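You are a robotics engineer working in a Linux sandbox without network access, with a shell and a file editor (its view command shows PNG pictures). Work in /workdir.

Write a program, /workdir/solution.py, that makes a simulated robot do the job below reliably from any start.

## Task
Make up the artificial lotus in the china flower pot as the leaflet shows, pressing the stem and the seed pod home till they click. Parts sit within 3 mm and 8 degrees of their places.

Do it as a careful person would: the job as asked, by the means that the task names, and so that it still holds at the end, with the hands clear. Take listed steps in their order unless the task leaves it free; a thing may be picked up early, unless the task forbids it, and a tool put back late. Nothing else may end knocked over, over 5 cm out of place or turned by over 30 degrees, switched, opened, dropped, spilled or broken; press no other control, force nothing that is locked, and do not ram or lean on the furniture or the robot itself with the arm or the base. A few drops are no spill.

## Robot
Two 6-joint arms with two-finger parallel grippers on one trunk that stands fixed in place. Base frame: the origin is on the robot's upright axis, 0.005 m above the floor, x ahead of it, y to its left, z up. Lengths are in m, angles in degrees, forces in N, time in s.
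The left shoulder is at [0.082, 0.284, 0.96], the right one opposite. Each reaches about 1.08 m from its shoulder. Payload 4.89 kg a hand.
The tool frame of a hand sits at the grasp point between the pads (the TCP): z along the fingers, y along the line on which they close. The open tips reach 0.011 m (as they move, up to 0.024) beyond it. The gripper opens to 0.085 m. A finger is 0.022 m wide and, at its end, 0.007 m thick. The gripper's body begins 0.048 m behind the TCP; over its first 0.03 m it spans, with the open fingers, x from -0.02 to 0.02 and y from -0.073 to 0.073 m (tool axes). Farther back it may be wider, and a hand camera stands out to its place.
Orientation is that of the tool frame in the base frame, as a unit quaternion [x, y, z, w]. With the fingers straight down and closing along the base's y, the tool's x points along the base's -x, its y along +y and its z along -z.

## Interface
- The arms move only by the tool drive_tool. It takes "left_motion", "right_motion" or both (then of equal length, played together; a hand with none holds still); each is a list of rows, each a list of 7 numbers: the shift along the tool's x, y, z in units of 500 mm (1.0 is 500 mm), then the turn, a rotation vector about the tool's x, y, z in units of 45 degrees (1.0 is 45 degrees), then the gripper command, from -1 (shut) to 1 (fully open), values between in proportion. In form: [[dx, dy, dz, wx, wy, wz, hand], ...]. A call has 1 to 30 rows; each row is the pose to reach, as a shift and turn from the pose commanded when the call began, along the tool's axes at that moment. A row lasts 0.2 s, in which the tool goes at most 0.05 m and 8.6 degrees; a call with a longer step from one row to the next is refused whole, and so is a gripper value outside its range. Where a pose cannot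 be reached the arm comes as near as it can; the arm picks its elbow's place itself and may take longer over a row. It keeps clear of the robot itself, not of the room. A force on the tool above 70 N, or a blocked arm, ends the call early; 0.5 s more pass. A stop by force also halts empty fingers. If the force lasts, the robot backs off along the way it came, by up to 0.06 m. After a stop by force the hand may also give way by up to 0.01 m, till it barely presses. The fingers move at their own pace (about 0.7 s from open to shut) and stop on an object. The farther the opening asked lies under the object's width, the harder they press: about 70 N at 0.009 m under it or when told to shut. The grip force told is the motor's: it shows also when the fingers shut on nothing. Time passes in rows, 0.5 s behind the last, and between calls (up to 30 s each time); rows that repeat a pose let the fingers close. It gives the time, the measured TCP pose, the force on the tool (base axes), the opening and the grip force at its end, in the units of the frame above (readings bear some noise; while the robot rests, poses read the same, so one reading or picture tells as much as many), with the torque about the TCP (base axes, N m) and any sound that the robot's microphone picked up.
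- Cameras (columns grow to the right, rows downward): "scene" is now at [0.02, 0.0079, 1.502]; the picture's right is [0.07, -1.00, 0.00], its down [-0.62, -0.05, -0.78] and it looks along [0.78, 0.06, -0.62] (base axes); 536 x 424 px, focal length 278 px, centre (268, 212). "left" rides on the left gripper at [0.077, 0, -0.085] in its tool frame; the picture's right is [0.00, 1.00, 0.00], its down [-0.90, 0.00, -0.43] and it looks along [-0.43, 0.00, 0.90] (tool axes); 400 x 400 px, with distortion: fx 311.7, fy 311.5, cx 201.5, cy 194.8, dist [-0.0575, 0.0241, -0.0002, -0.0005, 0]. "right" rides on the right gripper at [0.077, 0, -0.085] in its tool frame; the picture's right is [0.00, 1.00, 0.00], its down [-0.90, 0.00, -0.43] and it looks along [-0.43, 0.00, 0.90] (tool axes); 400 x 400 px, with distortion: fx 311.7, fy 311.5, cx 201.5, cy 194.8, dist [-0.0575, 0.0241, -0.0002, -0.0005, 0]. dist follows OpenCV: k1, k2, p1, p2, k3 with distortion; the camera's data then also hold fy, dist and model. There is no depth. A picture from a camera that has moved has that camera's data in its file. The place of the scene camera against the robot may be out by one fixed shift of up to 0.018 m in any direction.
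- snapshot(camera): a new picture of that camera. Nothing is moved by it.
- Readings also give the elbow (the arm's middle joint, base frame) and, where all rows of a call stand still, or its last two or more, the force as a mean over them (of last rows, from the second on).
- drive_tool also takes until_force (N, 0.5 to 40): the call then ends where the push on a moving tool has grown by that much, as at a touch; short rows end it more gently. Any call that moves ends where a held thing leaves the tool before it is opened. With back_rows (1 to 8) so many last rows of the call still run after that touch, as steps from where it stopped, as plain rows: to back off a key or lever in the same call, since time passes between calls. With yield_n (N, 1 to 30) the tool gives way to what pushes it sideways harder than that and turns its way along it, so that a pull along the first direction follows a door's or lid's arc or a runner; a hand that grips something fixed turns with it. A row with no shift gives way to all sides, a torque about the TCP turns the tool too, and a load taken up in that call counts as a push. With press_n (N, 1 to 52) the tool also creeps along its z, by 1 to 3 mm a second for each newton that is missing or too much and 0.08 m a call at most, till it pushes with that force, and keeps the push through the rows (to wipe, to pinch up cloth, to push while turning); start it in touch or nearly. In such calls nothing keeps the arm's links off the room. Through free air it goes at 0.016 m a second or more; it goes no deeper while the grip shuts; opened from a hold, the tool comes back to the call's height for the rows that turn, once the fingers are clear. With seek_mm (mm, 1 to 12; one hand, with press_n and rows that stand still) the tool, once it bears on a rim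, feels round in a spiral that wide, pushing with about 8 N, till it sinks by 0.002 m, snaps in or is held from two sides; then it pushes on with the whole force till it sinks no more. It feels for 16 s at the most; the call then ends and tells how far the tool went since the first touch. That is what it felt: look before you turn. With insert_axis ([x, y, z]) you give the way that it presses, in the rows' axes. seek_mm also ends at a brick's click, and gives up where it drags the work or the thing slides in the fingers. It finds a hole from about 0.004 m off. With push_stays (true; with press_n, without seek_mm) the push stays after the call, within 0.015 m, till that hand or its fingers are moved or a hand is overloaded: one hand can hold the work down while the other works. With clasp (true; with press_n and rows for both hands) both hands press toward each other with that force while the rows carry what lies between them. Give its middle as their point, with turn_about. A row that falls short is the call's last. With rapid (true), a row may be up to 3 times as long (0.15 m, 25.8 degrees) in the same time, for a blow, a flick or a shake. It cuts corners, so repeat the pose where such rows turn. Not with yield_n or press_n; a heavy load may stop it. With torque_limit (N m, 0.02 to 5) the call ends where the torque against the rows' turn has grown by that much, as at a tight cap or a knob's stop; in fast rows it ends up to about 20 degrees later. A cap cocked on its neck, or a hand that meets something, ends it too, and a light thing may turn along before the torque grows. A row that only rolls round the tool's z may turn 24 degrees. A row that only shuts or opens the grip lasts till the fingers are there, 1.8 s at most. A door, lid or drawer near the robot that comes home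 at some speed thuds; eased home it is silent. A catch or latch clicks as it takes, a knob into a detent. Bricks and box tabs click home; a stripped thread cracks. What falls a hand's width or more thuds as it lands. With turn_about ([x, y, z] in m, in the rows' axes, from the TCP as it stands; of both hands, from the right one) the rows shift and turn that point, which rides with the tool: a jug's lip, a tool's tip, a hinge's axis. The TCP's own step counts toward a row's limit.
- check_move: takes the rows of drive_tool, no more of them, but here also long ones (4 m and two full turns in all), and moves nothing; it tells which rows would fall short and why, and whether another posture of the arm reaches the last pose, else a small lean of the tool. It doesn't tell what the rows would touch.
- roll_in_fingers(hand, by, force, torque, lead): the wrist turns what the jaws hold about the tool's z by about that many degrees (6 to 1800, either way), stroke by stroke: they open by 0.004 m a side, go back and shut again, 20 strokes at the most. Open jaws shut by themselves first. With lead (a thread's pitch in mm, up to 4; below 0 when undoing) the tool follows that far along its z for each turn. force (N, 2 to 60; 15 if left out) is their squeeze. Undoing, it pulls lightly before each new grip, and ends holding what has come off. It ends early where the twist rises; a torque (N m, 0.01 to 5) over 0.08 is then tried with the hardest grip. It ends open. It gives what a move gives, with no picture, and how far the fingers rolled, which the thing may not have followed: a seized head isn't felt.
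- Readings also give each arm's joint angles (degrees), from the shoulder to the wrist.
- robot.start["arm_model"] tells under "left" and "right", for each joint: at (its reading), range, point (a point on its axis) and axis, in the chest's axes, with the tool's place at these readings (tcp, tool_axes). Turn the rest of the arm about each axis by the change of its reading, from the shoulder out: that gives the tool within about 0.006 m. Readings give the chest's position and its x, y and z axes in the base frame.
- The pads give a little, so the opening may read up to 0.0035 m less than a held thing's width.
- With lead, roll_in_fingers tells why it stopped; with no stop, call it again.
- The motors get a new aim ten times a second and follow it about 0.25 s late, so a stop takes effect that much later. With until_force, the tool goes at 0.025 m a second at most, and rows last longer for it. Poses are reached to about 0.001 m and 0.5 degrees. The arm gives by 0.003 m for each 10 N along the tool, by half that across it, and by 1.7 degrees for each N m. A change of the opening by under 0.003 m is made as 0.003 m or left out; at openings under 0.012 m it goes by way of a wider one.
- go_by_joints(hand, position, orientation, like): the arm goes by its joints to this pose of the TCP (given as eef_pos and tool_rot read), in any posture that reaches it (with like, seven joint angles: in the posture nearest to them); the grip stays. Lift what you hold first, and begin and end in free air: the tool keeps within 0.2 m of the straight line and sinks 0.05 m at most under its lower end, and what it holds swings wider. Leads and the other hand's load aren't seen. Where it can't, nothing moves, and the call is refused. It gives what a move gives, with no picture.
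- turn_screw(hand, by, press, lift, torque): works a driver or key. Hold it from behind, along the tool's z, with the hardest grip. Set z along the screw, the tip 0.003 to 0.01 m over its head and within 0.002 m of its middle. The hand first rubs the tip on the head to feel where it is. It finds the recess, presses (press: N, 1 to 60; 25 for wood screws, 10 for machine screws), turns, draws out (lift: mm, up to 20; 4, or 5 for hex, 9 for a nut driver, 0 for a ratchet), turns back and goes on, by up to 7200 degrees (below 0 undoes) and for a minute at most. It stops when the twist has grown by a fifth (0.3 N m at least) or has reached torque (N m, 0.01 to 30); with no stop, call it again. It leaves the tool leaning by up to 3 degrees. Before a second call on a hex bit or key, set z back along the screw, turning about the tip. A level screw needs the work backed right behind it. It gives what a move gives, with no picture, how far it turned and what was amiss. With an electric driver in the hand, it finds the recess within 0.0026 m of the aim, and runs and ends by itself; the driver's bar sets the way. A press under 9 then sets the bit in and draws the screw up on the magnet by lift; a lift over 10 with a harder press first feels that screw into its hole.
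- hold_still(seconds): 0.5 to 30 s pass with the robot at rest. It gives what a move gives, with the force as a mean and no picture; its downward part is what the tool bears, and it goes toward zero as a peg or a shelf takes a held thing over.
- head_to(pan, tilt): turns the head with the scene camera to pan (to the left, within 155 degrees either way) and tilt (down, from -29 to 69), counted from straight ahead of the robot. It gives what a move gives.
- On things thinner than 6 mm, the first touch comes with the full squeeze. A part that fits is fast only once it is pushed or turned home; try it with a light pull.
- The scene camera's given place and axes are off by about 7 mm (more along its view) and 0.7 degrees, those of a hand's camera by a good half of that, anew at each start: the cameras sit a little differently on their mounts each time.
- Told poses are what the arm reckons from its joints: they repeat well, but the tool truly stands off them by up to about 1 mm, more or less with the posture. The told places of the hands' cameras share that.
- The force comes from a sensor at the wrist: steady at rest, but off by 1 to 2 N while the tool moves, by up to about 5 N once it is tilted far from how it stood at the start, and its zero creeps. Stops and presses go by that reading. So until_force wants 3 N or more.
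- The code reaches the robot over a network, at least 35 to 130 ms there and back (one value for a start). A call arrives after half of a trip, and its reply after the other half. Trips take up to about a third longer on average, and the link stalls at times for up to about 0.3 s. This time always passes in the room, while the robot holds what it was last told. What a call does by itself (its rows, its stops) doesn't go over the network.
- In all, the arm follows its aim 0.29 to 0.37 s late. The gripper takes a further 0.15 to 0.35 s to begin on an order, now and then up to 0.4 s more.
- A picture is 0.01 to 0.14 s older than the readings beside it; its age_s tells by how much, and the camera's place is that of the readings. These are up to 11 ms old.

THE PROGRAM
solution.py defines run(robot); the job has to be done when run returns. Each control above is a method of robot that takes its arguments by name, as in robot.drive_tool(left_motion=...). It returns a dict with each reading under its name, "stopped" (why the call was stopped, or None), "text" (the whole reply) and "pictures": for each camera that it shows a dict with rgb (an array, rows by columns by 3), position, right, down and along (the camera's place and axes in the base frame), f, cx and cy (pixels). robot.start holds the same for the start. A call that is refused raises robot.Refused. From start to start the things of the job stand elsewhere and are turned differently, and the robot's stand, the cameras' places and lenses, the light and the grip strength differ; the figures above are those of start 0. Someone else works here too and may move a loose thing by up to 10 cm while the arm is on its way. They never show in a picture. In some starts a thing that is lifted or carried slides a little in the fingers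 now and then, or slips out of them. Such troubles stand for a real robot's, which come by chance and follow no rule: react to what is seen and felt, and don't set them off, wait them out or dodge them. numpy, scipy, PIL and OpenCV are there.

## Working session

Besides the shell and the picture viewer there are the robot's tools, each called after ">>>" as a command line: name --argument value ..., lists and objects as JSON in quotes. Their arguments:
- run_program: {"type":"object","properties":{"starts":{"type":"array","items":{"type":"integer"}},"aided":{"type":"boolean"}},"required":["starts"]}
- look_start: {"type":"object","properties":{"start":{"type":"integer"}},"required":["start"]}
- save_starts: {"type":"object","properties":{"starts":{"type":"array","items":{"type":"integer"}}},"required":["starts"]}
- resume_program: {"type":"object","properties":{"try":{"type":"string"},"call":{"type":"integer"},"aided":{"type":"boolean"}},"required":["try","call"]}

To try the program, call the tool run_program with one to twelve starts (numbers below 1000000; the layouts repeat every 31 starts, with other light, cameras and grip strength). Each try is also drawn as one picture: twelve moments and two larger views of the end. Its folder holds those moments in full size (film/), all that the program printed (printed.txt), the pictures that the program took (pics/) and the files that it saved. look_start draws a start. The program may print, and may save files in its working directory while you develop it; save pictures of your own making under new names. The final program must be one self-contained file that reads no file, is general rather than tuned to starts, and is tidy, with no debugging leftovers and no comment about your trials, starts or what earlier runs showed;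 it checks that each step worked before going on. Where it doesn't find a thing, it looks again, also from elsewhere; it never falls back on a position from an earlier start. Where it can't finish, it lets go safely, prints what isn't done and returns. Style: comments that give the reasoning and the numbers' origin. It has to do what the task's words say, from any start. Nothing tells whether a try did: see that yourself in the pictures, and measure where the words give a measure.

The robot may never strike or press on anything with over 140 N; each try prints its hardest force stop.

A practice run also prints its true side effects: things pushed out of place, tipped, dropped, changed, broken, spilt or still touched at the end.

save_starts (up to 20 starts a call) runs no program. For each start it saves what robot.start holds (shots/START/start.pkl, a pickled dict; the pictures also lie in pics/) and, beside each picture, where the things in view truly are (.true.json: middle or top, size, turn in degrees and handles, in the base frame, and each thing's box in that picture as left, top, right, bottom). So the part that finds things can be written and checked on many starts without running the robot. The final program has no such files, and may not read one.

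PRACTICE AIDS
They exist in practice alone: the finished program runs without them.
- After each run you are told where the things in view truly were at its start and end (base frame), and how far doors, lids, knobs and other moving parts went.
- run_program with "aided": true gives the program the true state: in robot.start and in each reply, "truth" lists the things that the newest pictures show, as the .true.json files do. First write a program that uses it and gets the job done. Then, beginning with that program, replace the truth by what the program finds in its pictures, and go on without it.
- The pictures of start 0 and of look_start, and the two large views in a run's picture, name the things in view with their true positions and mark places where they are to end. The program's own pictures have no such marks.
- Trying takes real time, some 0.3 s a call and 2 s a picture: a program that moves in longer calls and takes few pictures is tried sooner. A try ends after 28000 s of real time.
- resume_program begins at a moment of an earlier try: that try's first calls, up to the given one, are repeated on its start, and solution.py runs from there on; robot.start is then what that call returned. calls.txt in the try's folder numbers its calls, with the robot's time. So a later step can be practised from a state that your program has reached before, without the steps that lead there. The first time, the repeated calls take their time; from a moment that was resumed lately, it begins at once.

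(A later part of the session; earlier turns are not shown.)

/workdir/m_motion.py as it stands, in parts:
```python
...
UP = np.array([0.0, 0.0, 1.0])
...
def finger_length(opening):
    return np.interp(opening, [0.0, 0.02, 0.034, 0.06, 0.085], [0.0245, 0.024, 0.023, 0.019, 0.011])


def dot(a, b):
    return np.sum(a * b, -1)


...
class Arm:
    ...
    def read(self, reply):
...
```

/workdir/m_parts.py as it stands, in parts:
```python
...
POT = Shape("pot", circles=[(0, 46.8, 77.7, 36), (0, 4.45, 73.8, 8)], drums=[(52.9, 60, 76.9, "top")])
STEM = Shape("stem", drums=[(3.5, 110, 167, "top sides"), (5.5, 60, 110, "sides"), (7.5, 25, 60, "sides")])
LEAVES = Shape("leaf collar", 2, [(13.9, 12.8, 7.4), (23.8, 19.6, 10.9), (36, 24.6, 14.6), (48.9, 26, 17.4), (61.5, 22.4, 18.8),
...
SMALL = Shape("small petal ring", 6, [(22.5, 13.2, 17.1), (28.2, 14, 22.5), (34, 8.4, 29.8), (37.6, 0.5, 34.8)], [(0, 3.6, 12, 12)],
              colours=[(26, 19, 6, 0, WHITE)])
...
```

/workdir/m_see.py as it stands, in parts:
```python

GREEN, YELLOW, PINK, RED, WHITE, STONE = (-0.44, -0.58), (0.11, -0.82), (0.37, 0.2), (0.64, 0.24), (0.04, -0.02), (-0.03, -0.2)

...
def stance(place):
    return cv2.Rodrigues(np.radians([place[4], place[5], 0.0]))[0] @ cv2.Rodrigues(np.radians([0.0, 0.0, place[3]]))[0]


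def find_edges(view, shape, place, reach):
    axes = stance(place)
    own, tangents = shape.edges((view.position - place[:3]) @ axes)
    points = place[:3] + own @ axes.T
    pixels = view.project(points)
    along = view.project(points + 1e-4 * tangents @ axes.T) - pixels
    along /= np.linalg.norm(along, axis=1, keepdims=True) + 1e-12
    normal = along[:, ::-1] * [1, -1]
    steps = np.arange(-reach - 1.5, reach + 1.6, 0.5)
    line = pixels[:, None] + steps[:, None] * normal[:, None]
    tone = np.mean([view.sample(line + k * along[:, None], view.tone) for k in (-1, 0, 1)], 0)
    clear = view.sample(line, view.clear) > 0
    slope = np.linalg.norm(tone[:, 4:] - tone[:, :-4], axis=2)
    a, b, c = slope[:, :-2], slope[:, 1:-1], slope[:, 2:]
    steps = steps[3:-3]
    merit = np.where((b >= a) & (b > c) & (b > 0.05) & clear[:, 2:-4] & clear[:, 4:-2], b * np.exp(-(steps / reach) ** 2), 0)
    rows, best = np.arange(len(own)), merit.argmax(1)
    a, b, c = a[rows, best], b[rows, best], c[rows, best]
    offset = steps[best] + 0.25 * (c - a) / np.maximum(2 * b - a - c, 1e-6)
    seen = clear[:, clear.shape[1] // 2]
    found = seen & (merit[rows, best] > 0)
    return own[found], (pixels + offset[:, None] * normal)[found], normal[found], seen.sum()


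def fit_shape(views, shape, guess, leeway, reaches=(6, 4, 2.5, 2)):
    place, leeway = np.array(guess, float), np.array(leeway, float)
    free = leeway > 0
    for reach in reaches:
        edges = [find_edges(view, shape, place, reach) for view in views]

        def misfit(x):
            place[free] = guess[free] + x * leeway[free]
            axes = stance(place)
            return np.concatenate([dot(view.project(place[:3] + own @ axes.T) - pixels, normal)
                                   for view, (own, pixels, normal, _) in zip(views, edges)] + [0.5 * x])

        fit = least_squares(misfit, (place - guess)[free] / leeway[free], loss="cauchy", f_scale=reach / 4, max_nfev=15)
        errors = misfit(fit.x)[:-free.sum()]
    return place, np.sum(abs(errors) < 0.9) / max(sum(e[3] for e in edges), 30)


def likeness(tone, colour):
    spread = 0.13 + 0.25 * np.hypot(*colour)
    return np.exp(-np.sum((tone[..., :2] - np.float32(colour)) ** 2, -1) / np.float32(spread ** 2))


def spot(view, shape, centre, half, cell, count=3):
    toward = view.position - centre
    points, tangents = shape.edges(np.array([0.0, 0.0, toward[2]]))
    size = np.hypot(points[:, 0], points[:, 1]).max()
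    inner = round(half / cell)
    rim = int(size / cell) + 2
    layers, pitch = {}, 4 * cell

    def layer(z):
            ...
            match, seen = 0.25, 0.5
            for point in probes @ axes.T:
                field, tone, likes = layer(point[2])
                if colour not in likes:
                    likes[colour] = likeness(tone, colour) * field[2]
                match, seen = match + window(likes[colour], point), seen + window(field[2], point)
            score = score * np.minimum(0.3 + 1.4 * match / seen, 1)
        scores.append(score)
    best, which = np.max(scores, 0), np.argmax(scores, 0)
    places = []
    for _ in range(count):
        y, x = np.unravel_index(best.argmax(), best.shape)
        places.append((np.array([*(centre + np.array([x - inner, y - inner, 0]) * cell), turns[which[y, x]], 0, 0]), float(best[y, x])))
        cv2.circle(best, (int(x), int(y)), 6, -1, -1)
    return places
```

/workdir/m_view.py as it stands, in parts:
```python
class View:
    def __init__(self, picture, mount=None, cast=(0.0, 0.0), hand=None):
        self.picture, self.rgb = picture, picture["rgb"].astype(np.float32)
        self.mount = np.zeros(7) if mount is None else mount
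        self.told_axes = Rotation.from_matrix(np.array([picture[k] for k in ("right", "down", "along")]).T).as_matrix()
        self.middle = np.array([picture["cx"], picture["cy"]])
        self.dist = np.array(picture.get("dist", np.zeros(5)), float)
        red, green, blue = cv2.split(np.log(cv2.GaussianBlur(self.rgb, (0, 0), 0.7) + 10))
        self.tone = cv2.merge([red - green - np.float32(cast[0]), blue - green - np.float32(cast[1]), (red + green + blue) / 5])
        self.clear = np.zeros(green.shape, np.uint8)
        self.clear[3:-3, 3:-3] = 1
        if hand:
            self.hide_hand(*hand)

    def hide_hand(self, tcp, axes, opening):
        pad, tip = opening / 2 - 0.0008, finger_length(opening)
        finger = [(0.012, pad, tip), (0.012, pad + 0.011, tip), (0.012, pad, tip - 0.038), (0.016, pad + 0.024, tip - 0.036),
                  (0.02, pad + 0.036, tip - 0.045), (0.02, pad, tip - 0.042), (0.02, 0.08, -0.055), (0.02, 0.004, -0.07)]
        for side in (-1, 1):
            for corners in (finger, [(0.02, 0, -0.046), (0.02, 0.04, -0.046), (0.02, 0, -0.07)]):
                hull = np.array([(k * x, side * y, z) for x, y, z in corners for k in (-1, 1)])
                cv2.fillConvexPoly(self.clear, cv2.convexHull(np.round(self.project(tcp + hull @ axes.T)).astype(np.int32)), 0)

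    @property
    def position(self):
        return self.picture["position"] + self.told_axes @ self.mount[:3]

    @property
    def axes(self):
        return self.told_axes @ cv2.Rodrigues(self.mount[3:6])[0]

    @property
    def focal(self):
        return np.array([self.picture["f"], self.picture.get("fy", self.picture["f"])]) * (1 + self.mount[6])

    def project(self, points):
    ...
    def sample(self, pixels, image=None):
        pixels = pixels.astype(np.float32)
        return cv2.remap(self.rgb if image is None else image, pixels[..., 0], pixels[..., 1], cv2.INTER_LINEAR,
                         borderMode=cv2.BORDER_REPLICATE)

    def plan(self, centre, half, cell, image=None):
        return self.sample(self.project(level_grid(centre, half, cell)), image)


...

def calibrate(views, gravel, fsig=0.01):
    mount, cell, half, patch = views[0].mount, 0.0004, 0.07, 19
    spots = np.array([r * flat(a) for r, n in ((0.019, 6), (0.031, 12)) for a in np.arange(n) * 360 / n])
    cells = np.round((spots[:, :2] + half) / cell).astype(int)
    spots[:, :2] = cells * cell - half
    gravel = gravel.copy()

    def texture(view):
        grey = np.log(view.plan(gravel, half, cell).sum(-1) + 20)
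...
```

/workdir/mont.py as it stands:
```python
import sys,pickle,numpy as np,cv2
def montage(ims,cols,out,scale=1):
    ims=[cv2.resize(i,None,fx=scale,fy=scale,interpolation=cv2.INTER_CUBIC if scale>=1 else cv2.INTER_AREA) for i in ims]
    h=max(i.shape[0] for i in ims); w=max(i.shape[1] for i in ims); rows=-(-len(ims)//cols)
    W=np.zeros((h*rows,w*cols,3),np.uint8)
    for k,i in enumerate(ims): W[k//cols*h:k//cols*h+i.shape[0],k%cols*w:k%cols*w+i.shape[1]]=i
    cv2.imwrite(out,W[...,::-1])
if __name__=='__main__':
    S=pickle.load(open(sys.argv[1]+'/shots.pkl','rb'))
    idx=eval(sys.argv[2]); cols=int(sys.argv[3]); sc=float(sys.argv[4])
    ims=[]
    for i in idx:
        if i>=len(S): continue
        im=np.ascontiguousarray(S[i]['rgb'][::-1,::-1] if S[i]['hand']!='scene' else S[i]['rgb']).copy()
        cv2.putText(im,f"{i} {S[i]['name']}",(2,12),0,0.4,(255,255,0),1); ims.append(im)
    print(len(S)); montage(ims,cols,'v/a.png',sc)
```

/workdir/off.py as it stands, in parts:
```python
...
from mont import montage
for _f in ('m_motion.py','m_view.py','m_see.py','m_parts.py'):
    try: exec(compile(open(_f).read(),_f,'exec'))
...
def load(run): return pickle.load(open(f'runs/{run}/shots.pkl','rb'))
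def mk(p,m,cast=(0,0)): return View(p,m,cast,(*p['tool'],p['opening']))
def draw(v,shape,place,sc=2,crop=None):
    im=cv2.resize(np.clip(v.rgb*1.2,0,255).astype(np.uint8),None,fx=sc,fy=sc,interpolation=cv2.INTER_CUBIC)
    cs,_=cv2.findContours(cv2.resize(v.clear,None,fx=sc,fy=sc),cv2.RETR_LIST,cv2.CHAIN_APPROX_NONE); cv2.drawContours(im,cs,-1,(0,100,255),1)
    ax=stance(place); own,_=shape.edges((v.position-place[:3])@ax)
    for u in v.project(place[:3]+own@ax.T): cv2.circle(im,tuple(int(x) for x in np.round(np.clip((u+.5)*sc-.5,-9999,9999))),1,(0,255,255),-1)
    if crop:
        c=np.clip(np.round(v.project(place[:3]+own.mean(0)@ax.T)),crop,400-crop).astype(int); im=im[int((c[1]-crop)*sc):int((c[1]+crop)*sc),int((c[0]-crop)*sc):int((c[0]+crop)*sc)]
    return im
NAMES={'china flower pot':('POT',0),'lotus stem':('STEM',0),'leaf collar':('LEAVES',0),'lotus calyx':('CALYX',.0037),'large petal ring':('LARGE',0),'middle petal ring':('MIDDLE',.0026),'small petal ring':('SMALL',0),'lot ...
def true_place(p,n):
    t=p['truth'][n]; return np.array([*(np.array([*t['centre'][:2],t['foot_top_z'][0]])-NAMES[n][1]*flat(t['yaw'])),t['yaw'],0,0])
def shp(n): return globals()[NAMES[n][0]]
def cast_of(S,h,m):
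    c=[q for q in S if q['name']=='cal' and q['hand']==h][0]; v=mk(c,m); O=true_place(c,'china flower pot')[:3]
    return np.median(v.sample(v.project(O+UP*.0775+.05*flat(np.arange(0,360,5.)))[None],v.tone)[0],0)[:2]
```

View /workdir/v/a.png

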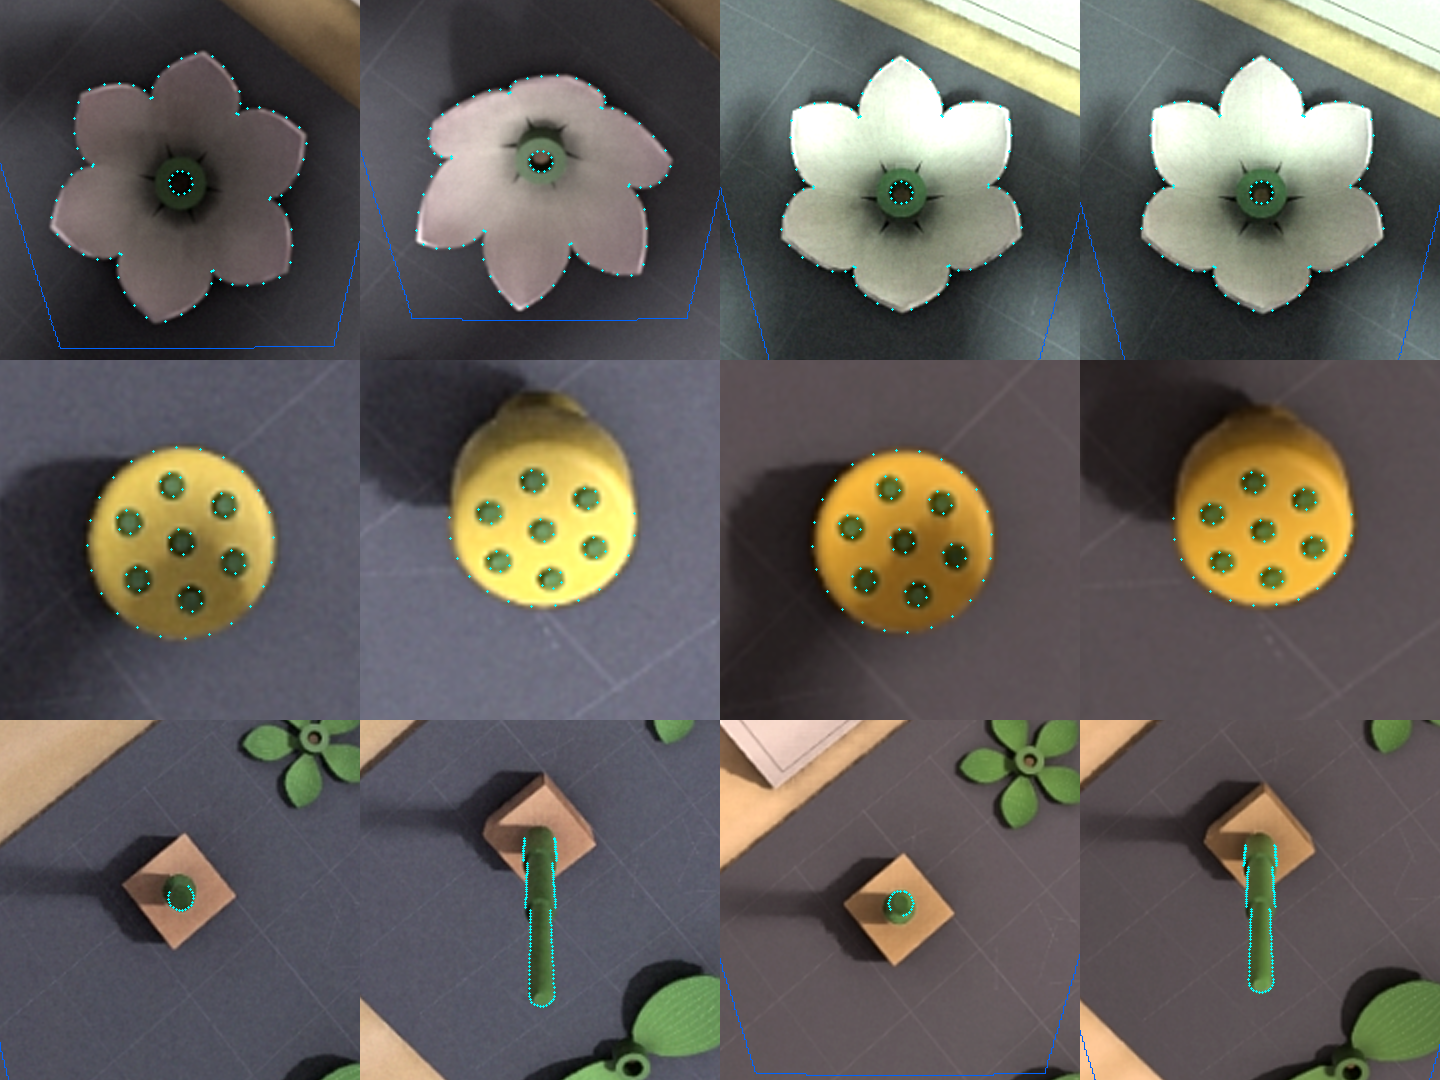

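```bash
cd /workdir && sed -i 's/(3.5, 110, 167, "top sides")/(3.5, 110, 165, "top sides")/' m_parts.py && cat > t14.py <<'EOF'
from off import *
import copy
M=pickle.load(open('mounts.pkl','rb'))
for s in (18,0,1):
    S=load(f'008_start{s}'); p=S[1]; h=p['hand']; v=mk(p,M[s,h],cast_of(S,h,M[s,h]))
    for n in ('small petal ring','lotus seed pod'):
        t=true_place(p,n); sh=copy.copy(shp(n)); a=[spot(v,sh,t[:3],.02,c,1)[0][1] for c in (.002,.0015,.001)]
        print(n,np.array(a),v.sample(v.project(t[:3]+sh.colours[0][0]@stance(t).T)[None],v.tone)[0].mean(0),end=' '); sh.colours=[]
        print(np.array([spot(v,sh,t[:3],.02,c,1)[0][1] for c in (.002,.0015,.001)]),fit_shape([v],sh,t,[.003,.003,0,5,0,0])[1])
S=load('010_start22'); print([(i,p['name']) for i,p in enumerate(S) if i>34])
EOF
python3 t14.py;  python3 mont.py runs/010_start22 '[38,39,44,45,47,48,53,54,56,57,59,61]' 4 0.85
```

```text
small petal ring [0.35 0.38 0.42] [ 0.04 -0.01  2.94] [0.35 0.38 0.42] 0.9047619047619048
lotus seed pod [0.39 0.47 0.61] [ 0.08 -0.68  3.02] [0.39 0.47 0.61] 1.0
small petal ring [0.33 0.36 0.38] [ 0.06 -0.02  3.06] [0.33 0.36 0.38] 0.7142857142857143
lotus seed pod [0.38 0.38 0.44] [ 0.03 -1.19  2.85] [0.39 0.44 0.59] 0.875
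small petal ring [0.35 0.37 0.4 ] [0.05 0.01 3.14] [0.35 0.37 0.4 ] 0.8333333333333334
lotus seed pod [0.4  0.43 0.62] [ 0.15 -0.81  2.94] [0.4  0.43 0.62] 0.9107142857142857
[(35, 'top10'), (36, 'top38'), (37, 'middle petal ring hover'), (38, 'grip'), (39, 'lift'), (40, 'over'), (41, 'down'), (42, 'open'), (43, 'away'), (44, 'top10'), (45, 'top38'), (46, 'small petal ring hover'), (47, 'grip'), (48, 'lift'), (49, 'over'), (50, 'down'), (51, 'open'), (52, 'away'), (53, 'top10'), (54, 'top38'), (55, 'lotus seed pod hover'), (56, 'grip'), (57, 'lift'), (58, 'over'), (59, 'down'), (60, 'open'), (61, 'away')]
62
```

View /workdir/v/a.png

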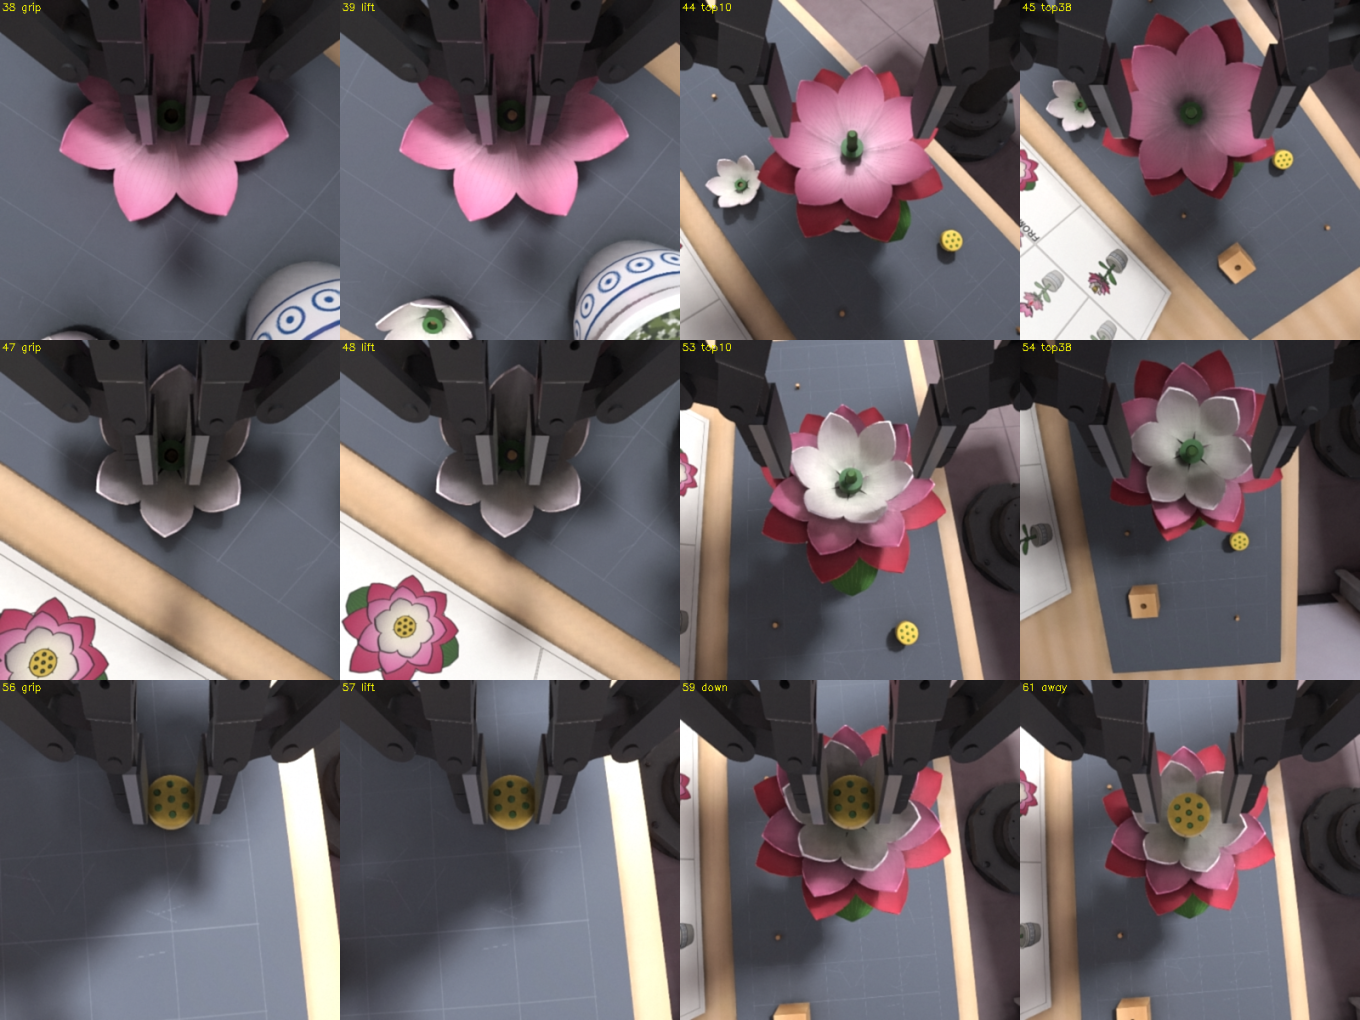

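```bash
cd /workdir && cat > t14.py <<'EOF'
from off import *
M=pickle.load(open('mounts.pkl','rb')); ims=[]
for s in (18,0):
    S=load(f'008_start{s}'); p=S[1]; h=p['hand']; v=mk(p,M[s,h],cast_of(S,h,M[s,h]))
    t=true_place(p,'small petal ring'); ims.append(draw(v,SMALL,t,4,45))
    p=[p for p in S if p['name']=='small petal ring'][0]; h=p['hand']; v=mk(p,M[s,h],cast_of(S,h,M[s,h]));print(spot(v,SMALL,t[:3],.02,.002,1))
S=load('010_start22')
for i,n in ((3,'lotus stem'),(12,'leaf collar'),(21,'lotus calyx'),(30,'large petal ring'),(39,'middle petal ring'),(48,'small petal ring'),(57,'lotus seed pod'),(4,'lotus stem'),(22,'lotus calyx'),(49,'small petal ring')):
    p=S[i]; v=mk(p,np.zeros(7)); t=true_place(p,n)
    if 'stem' not in n: g,sc=spot(v,shp(n),t[:3],.015,.001,1)[0]
    else: g,sc=t,0
    pl,q=fit_shape([v],shp(n),g,[.003,.003,.005,5,3,3],(8,6,4,2.5,2)); print(n,round(sc,2),(pl-t)*[1000,1000,1000,1,1,1],round(q,2))
    ims.append(draw(v,shp(n),pl,1.5,120)[::-1,::-1])
montage(ims,4,'v/a.png')
EOF
python3 t14.py
```

```text
[(array([ 0.83, -0.26,  0.75, 17.14,  0.  ,  0.  ]), 0.4997332990169525)]
[(array([ 0.85,  0.06,  0.74, 34.29,  0.  ,  0.  ]), 0.5059514045715332)]
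lotus stem 0 [-4.22  6.62 -2.53  0.01  1.82  1.09] 0.7
leaf collar 0.81 [  1.01   1.06  -4.32 179.74   0.43  -0.76] 1.0
lotus calyx 0.64 [ -0.91   1.11  -6.2  144.26   0.65  -2.35] 0.88
large petal ring 0.8 [  0.47   1.95  -5.73 134.75   0.65  -0.58] 1.0
middle petal ring 0.75 [  0.16   2.22  -5.54 102.51   0.28  -0.16] 0.92
small petal ring 0.65 [  0.03   2.44  -4.92 120.13   0.37  -0.7 ] 0.86
lotus seed pod 0.52 [ -2.01  -0.24  -5.23 119.59  -0.    -0.57] 0.98
lotus stem 0 [-3.61  6.5  -2.72  0.06  1.95  0.95] 0.78
lotus calyx 0.49 [ -0.47   1.48  -5.83 143.79   0.7   -1.96] 0.66
small petal ring 0.46 [ -2.14   1.91  -3.66 118.8   -0.61   2.97] 0.8
```

View /workdir/v/a.png

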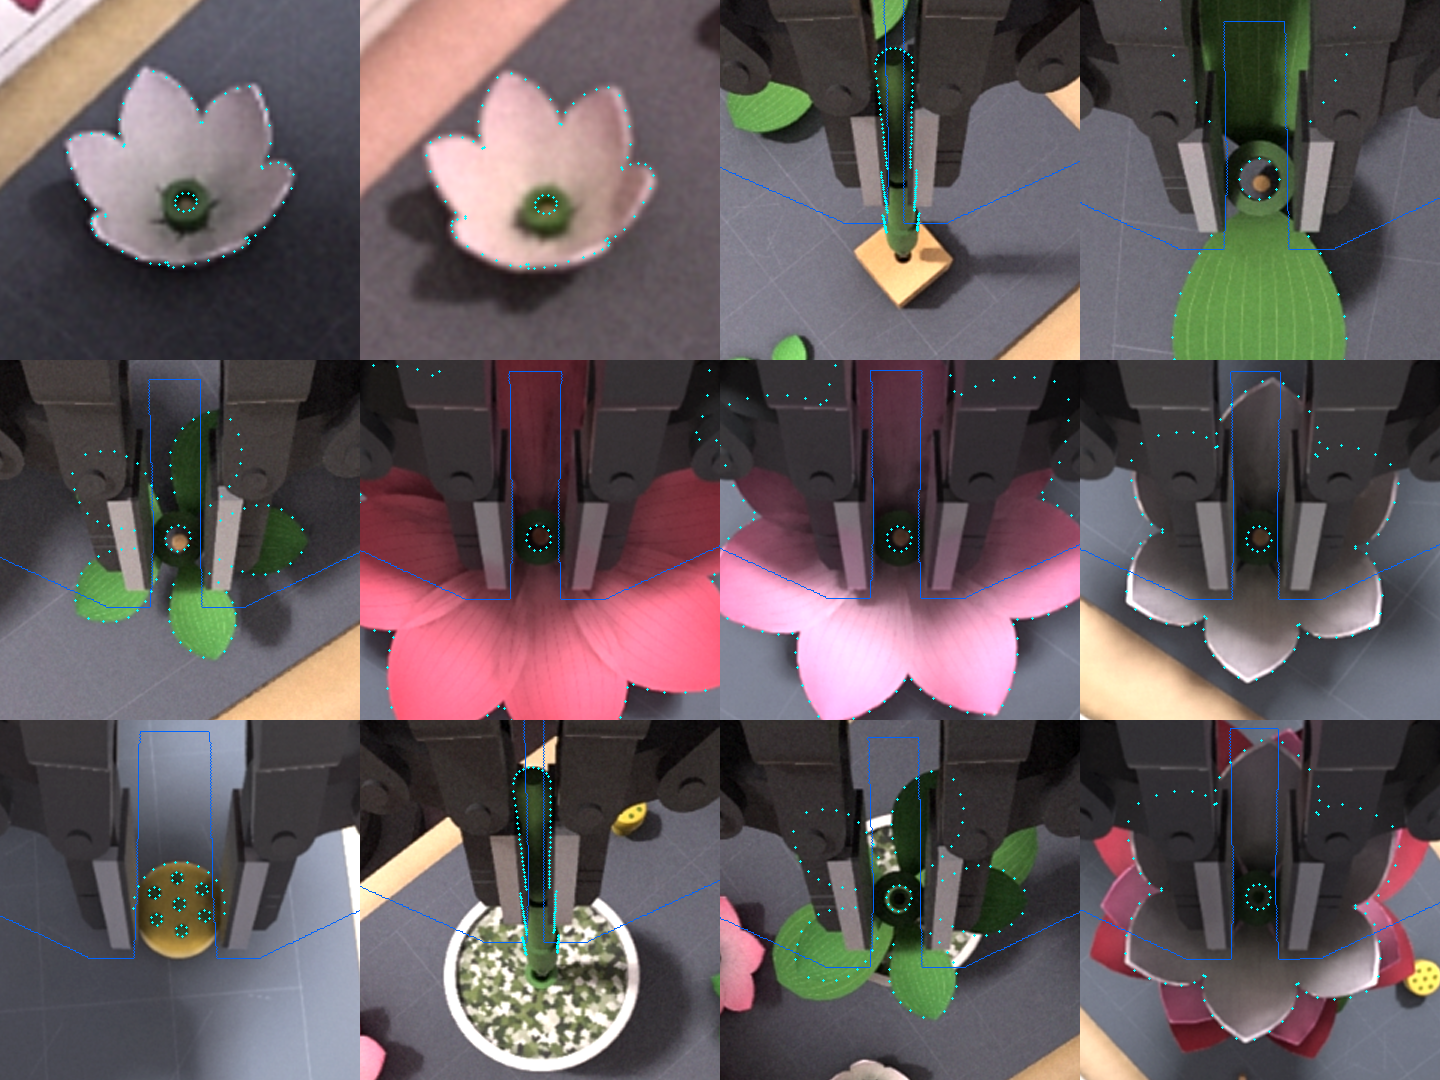

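```bash
cd /workdir && python3 - <<'EOF'
s=open('m_view.py').read()
a=s.index("        pad, tip = opening / 2"); b=s.index("                hull = np.array")
s=s[:a]+'''        pad, tip = opening / 2 - 0.0005, finger_length(opening)
        finger = [(0.012, pad, tip + 0.001), (0.012, pad + 0.01, tip + 0.001), (0.012, pad, tip - 0.04), (0.012, pad + 0.018, tip - 0.04)]
        links = [(0.015, pad + 0.002, tip - 0.036), (0.015, pad + 0.022, tip - 0.036), (0.02, pad + 0.036, tip - 0.05),
                 (0.02, pad + 0.002, tip - 0.045), (0.02, 0.075, -0.06), (0.02, 0.006, -0.07)]
        palm = [(0.02, 0, -0.046), (0.02, 0.04, -0.046), (0.02, 0, -0.07)]
        for side in (-1, 1):
            for corners in (finger, links, palm):
'''+s[b:]
s=s.replace("def calibrate(views, gravel, fsig=0.01):","def calibrate(views, gravel):")
s=s.replace("np.zeros(7) if mount","np.zeros(6) if mount")
s=s.replace('''    @property
    def focal(self):
        return np.array([self.picture["f"], self.picture.get("fy", self.picture["f"])]) * (1 + self.mount[6])

''','')
s=s.replace('''        self.middle = np.array([picture["cx"], picture["cy"]])
''','''        self.middle = np.array([picture["cx"], picture["cy"]])
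        self.focal = np.array([picture["f"], picture.get("fy", picture["f"])])
''')
s=s.replace("x[:7]","x[:6]").replace("x[7]","x[6]").replace(", fsig]","]")
open('m_view.py','w').write(s)

s=open('m_see.py').read()
s=s.replace("return own[found], (pixels + offset[:, None] * normal)[found], normal[found], seen.sum()","return own[found], (pixels + offset[:, None] * normal)[found], normal[found], seen")
s=s.replace("reaches=(6, 4, 2.5, 2)):","reaches=(6, 4, 2.5, 2), share=0.6):")
s=s.replace("    return place, np.sum(abs(errors) < 0.9) / max(sum(e[3] for e in edges), 30)","""    seen = np.concatenate([e[3] for e in edges])
    return place, np.sum(abs(errors) < 0.9) / max(seen.sum(), share * len(seen), 30)""")
s=s.replace(", WHITE, STONE =",", WHITE =").replace(", (0.04, -0.02), (-0.03, -0.2)",", (0.04, -0.02)")
s=s.replace('''def find_edges(''','''def place_of(point, axes):
    lean = np.cross(UP, axes[:, 2])
    lean *= np.arccos(np.clip(axes[2, 2], -1, 1)) / max(np.linalg.norm(lean), 1e-12)
    upright = cv2.Rodrigues(-lean)[0] @ axes
    return np.array([*point, *np.degrees([np.arctan2(upright[1, 0], upright[0, 0]), *lean[:2]])])


def find_edges(''')
a=s.index("    best, which = np.max(scores, 0)")
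s=s[:a]+'''    return best_cells(np.array(scores), turns, centre, cell)


def spot_stem(view, shape, centre, half, cell):
    green = likeness(view.tone, GREEN) * view.clear
    ridge = np.clip(green - cv2.GaussianBlur(green, (0, 0), 10), 0, 0.3) / 0.3
    top = shape.drums[0][2] / 1000
    along = np.mean([view.plan(centre + UP * z, half, cell, ridge) for z in np.linspace(0.2, 1, 12) * top], 0)
    return best_cells((along - 0.3 * view.plan(centre + UP * (top + 0.015), half, cell, ridge))[None], [0.0], centre, cell)


def best_cells(scores, turns, centre, cell):
    best, which, middle = scores.max(0), scores.argmax(0), scores.shape[1] // 2
    places = []
    for _ in range(3):
        y, x = np.unravel_index(best.argmax(), best.shape)
        places.append(np.array([*(centre + np.array([x - middle, y - middle, 0]) * cell), turns[which[y, x]], 0, 0]))
        cv2.circle(best, (int(x), int(y)), 6, -1, -1)
    return places


def colour_match(view, shape, place):
    match = 1.0
    for probes, colour in shape.colours:
        pixels = view.project(place[:3] + probes @ stance(place).T)[None]
        clear = view.sample(pixels, view.clear)
        match *= min(0.3 + 2 * (np.sum(likeness(view.sample(pixels, view.tone), colour) * clear) + 0.1) / (clear.sum() + 0.5), 1)
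    return match


def detect(view, shape, centre, half, cell=0.002, rise=0.001, share=0.6):
    found = []
    for guess in (spot if len(shape.points) else spot_stem)(view, shape, centre, half, cell):
        place, quality = fit_shape([view], shape, guess, [0.004, 0.004, rise, 6, 0, 0], share=share)
        found.append((place, quality * colour_match(view, shape, place)))
    return max(found, key=lambda f: f[1])
'''
s=s.replace("def spot(view, shape, centre, half, cell, count=3):","def spot(view, shape, centre, half, cell):")
open('m_see.py','w').write(s)
EOF
cat > t12.py <<'EOF'
from off import *
import time
M=pickle.load(open('mounts.pkl','rb')); G={n:[] for n in NAMES}; B={n:[] for n in NAMES}
for s in (18,0,1,14,19,24):
  S=load(f'008_start{s}')
  for p in [p for p in S if p['name']=='over']:
    m=M.get((s,p['hand']),np.zeros(7))[:6]; O=true_place(p,'china flower pot')[:3]
    v=mk(p,m,cast_of(S,p['hand'],m))
    for n in NAMES:
        t=true_place(p,n)
        pl,q=detect(v,shp(n),O+UP*.005*('stem' in n),0.45)
        (G if np.linalg.norm(pl[:2]-t[:2])<.006 else B)[n].append(round(q*100))
for n in NAMES: print(n,'\n  good',sorted(G[n]),'\n  bad',sorted(B[n]))
EOF
python3 t12.py
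```

```text
china flower pot 
  good [86, 88, 90, 90, 91, 91, 92, 92, 93, 93, 93, 93, 93, 95, 95, 95, 95, 95, 97, 97, 97, 98, 100, 100] 
  bad []
lotus stem 
  good [90, 90, 93, 94] 
  bad [17, 17, 18, 19, 21, 21, 23, 23, 24, 28, 28, 31, 32, 40, 42, 42, 45, 62, 98, 98]
leaf collar 
  good [95, 95, 97, 97, 98, 98, 98, 98, 100, 100, 100, 100] 
  bad [12, 16, 18, 19, 23, 23, 24, 25, 25, 27, 31, 48]
lotus calyx 
  good [93, 93, 96, 96, 96, 97, 97, 97, 97, 97, 98, 99, 100, 100, 100, 100, 100, 100] 
  bad [16, 25, 36, 39, 41, 47]
large petal ring 
  good [40, 60, 77, 80, 84, 89, 92, 94, 96, 100] 
  bad [18, 22, 23, 25, 31, 37, 39, 39, 39, 43, 43, 46, 51, 57]
middle petal ring 
  good [68, 68, 68, 75, 76, 80, 92, 93, 93, 94, 95, 96, 96, 97, 97, 97, 98, 98, 99, 99, 100, 100] 
  bad [83, 87]
small petal ring 
  good [74, 74, 76, 76, 77, 77, 80, 81, 87, 89, 90, 90, 90, 92, 92, 92, 92, 94] 
  bad [40, 47, 49, 51, 51, 56]
lotus seed pod 
  good [48, 49, 59, 78, 81, 89, 91, 91, 95, 96, 98, 98, 98, 100, 100, 100, 100, 100, 100, 100, 100, 100, 100, 100] 
  bad []
```

```bash
cd /workdir && cat > t12.py <<'EOF'
from off import *
import time
M=pickle.load(open('mounts.pkl','rb')); ims=[]
for s in (18,0,1,14,19,24):
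  S=load(f'008_start{s}')
  for p in [p for p in S if p['name']=='over']:
    m=M.get((s,p['hand']),np.zeros(7))[:6]; O=true_place(p,'china flower pot')[:3]
    v=mk(p,m,cast_of(S,p['hand'],m))
    for n in ('lotus stem','middle petal ring','lotus seed pod','large petal ring','small petal ring'):
        t=true_place(p,n)
        pl,q=detect(v,shp(n),O+UP*.005*('stem' in n),0.45); ok=np.linalg.norm(pl[:2]-t[:2])<.006
        if (not ok and q>.53) or (ok and q<.55):
            print(s,n,q,(pl-t)[:3]*1000,colour_match(v,shp(n),pl),[v.sample(v.project(pl[:3]+pr@stance(pl).T)[None],v.tone)[0].mean(0) for pr,c in shp(n).colours]); ims.append(draw(v,shp(n),pl,0.75))
montage(ims,5,'v/a.png')
EOF
python3 t12.py
```

```text
0 middle petal ring 0.8305084745762712 [-2.93  8.97  7.13] 1.0 [array([0.53, 0.3 , 2.87], dtype=float32)]
0 large petal ring 0.3968448237939314 [-1.28  3.84  3.06] 0.6126727104187011 [array([1.  , 0.43, 2.88], dtype=float32)]
0 lotus seed pod 0.4899168825557089 [ 1.78 -1.29 -0.09] 0.8016821714547964 [array([ 0.02, -1.31,  2.78], dtype=float32)]
1 middle petal ring 0.8680555555555557 [-0.68  6.36  6.24] 1.0 [array([0.44, 0.28, 3.05], dtype=float32)]
1 large petal ring 0.5652173913043478 [-162.68  168.17  -44.51] 1.0 [array([0.46, 0.31, 2.73], dtype=float32)]
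14 lotus stem 0.6235294117647059 [-183.49 -101.8     0.  ] 1.0 []
19 lotus stem 0.9838709677419355 [ 17.06   3.93 -21.81] 1.0 []
19 lotus seed pod 0.48148148148148145 [-1.28  4.08 -0.13] 1.0 [array([ 0.05, -0.65,  2.9 ], dtype=float32)]
24 lotus stem 0.9758064516129032 [ 10.48  -3.54 -12.2 ] 1.0 []
24 small petal ring 0.5595238095238095 [-58.59  73.39 -36.97] 1.0 [array([-0.05, -0.11,  3.04], dtype=float32)]
```

View /workdir/v/a.png

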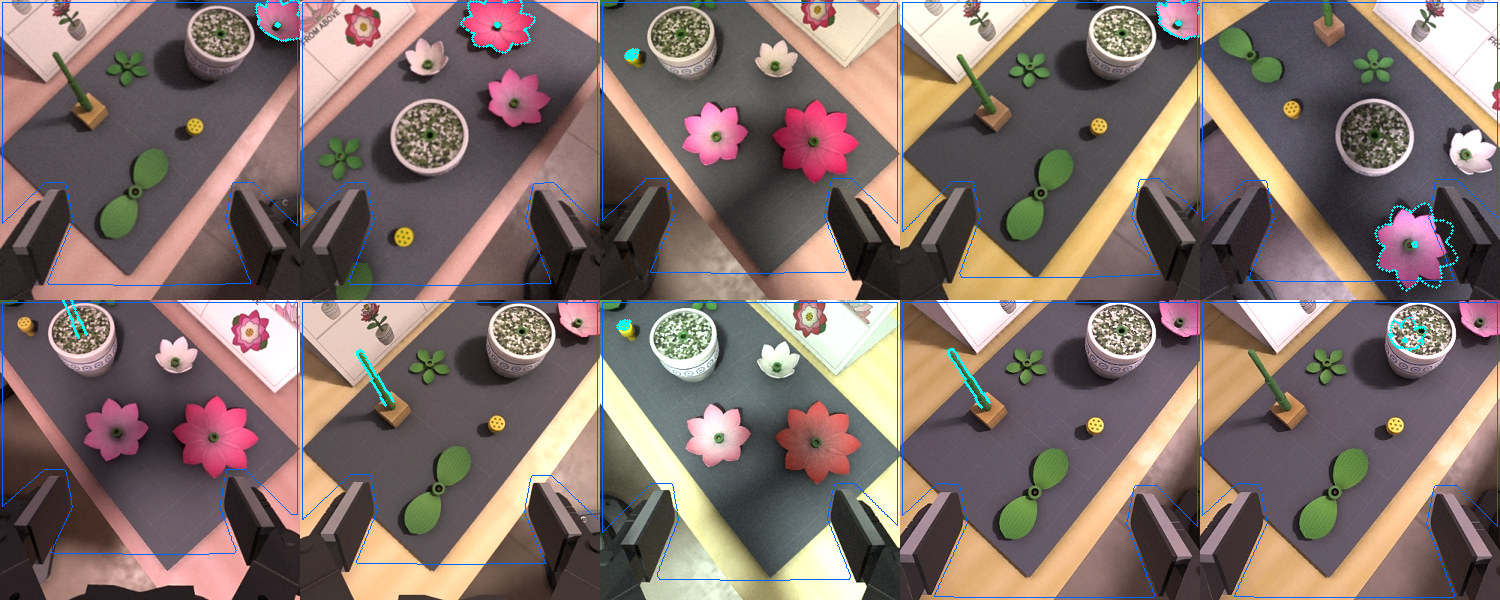

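```bash
cd /workdir && python3 - <<'EOF'
s=open('m_see.py').read()
s=s.replace("""    tone = np.mean([view.sample(line + k * along[:, None], view.tone) for k in (-1, 0, 1)], 0)
""","""    lines = [view.sample(line + k * along[:, None], view.tone) for k in (-1, 0, 1)]
    tone, skew = np.mean(lines, 0), np.linalg.norm(lines[2] - lines[0], axis=2)[:, 3:-3]
""")
s=s.replace("found = seen & (merit[rows, best] > 0)","found = seen & (merit[rows, best] > 0) & (skew[rows, best] < 0.6 * b)")
a=s.index("        def misfit(x):"); b=s.index("    seen = np.concatenate")
s=s[:a]+'''        def offsets(x):
            place[free] = guess[free] + x * leeway[free]
            axes = stance(place)
            return np.concatenate([dot(view.project(place[:3] + own @ axes.T) - pixels, normal)
                                   for view, (own, pixels, normal, _) in zip(views, edges)])

        def misfit(x):
            errors = offsets(x) * 4 / reach
            return np.append(np.sign(errors) * np.sqrt(np.log1p(errors ** 2)) * reach / 4, 0.7 * x)

        errors = offsets(least_squares(misfit, (place - guess)[free] / leeway[free], max_nfev=20).x)
'''+s[b:]
s=s.replace('''    spread = 0.13 + 0.25 * np.hypot(*colour)
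    return np.exp(-np.sum((tone[..., :2] - np.float32(colour)) ** 2, -1) / np.float32(spread ** 2))''','''    strength = float(np.hypot(*colour))
    chroma = tone[..., :2] / np.maximum(np.linalg.norm(tone[..., :2], axis=-1, keepdims=True) / max(1.15 * strength, 0.55), 1)
    return np.exp(-np.sum((chroma - np.float32(colour)) ** 2, -1) / (0.13 + 0.25 * strength) ** 2)''')
open('m_see.py','w').write(s)
s=open('m_parts.py').read()
s=s.replace('''(7.5, 25, 60, "sides")])''','''(7.5, 25, 60, "sides")],
             colours=[(0, 90, 1, 0, GREEN), (0, 150, 1, 0, GREEN)])''')
open('m_parts.py','w').write(s)
EOF
cat > t12.py <<'EOF'
from off import *
import time
M=pickle.load(open('mounts.pkl','rb')); G={n:[] for n in NAMES}; B={n:[] for n in NAMES}
for s in (18,0,1,14,19,24):
  S=load(f'008_start{s}')
  for p in [p for p in S if p['name']=='over']:
    m=M.get((s,p['hand']),np.zeros(7))[:6]; O=true_place(p,'china flower pot')[:3]
    v=mk(p,m,cast_of(S,p['hand'],m))
    for n in NAMES:
        t=true_place(p,n)
        pl,q=detect(v,shp(n),O+UP*.005*('stem' in n),0.45)
        (G if np.linalg.norm(pl[:2]-t[:2])<.006 else B)[n].append(round(q*100))
for n in NAMES: print(n,'\n  good',sorted(G[n]),'\n  bad',sorted(B[n]))
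EOF
time python3 t12.py
```

```text
china flower pot 
  good [78, 88, 88, 89, 90, 90, 90, 90, 91, 91, 91, 93, 93, 93, 93, 93, 93, 95, 95, 97, 97, 97, 98, 100] 
  bad []
lotus stem 
  good [90, 90, 91, 91, 94] 
  bad [3, 4, 6, 6, 7, 7, 9, 10, 10, 10, 10, 11, 11, 11, 11, 12, 12, 13, 63]
leaf collar 
  good [93, 95, 95, 95, 97, 97, 98, 98, 100, 100, 100, 100] 
  bad [12, 14, 16, 16, 17, 18, 18, 18, 18, 22, 22, 34]
lotus calyx 
  good [36, 88, 88, 90, 90, 91, 91, 91, 92, 93, 93, 94, 95, 95, 96, 98, 99, 100, 100] 
  bad [11, 12, 21, 26, 30]
large petal ring 
  good [26, 57, 71, 72, 73, 78, 81, 82, 82, 86, 90, 91] 
  bad [14, 14, 15, 17, 20, 21, 22, 23, 23, 25, 26, 28]
middle petal ring 
  good [59, 60, 64, 66, 75, 80, 81, 86, 88, 90, 90, 92, 93, 93, 94, 94, 95, 96, 96, 97, 97, 97, 100, 100] 
  bad []
small petal ring 
  good [63, 63, 65, 65, 65, 67, 68, 70, 73, 74, 74, 74, 75, 75, 75, 77, 77, 77] 
  bad [19, 25, 26, 26, 29, 29]
lotus seed pod 
  good [41, 41, 67, 69, 70, 74, 74, 85, 91, 91, 91, 93, 94, 96, 98, 100, 100, 100, 100, 100, 100, 100, 100, 100] 
  bad []
real	0m58.810s
user	0m56.821s
sys	0m3.042s
```

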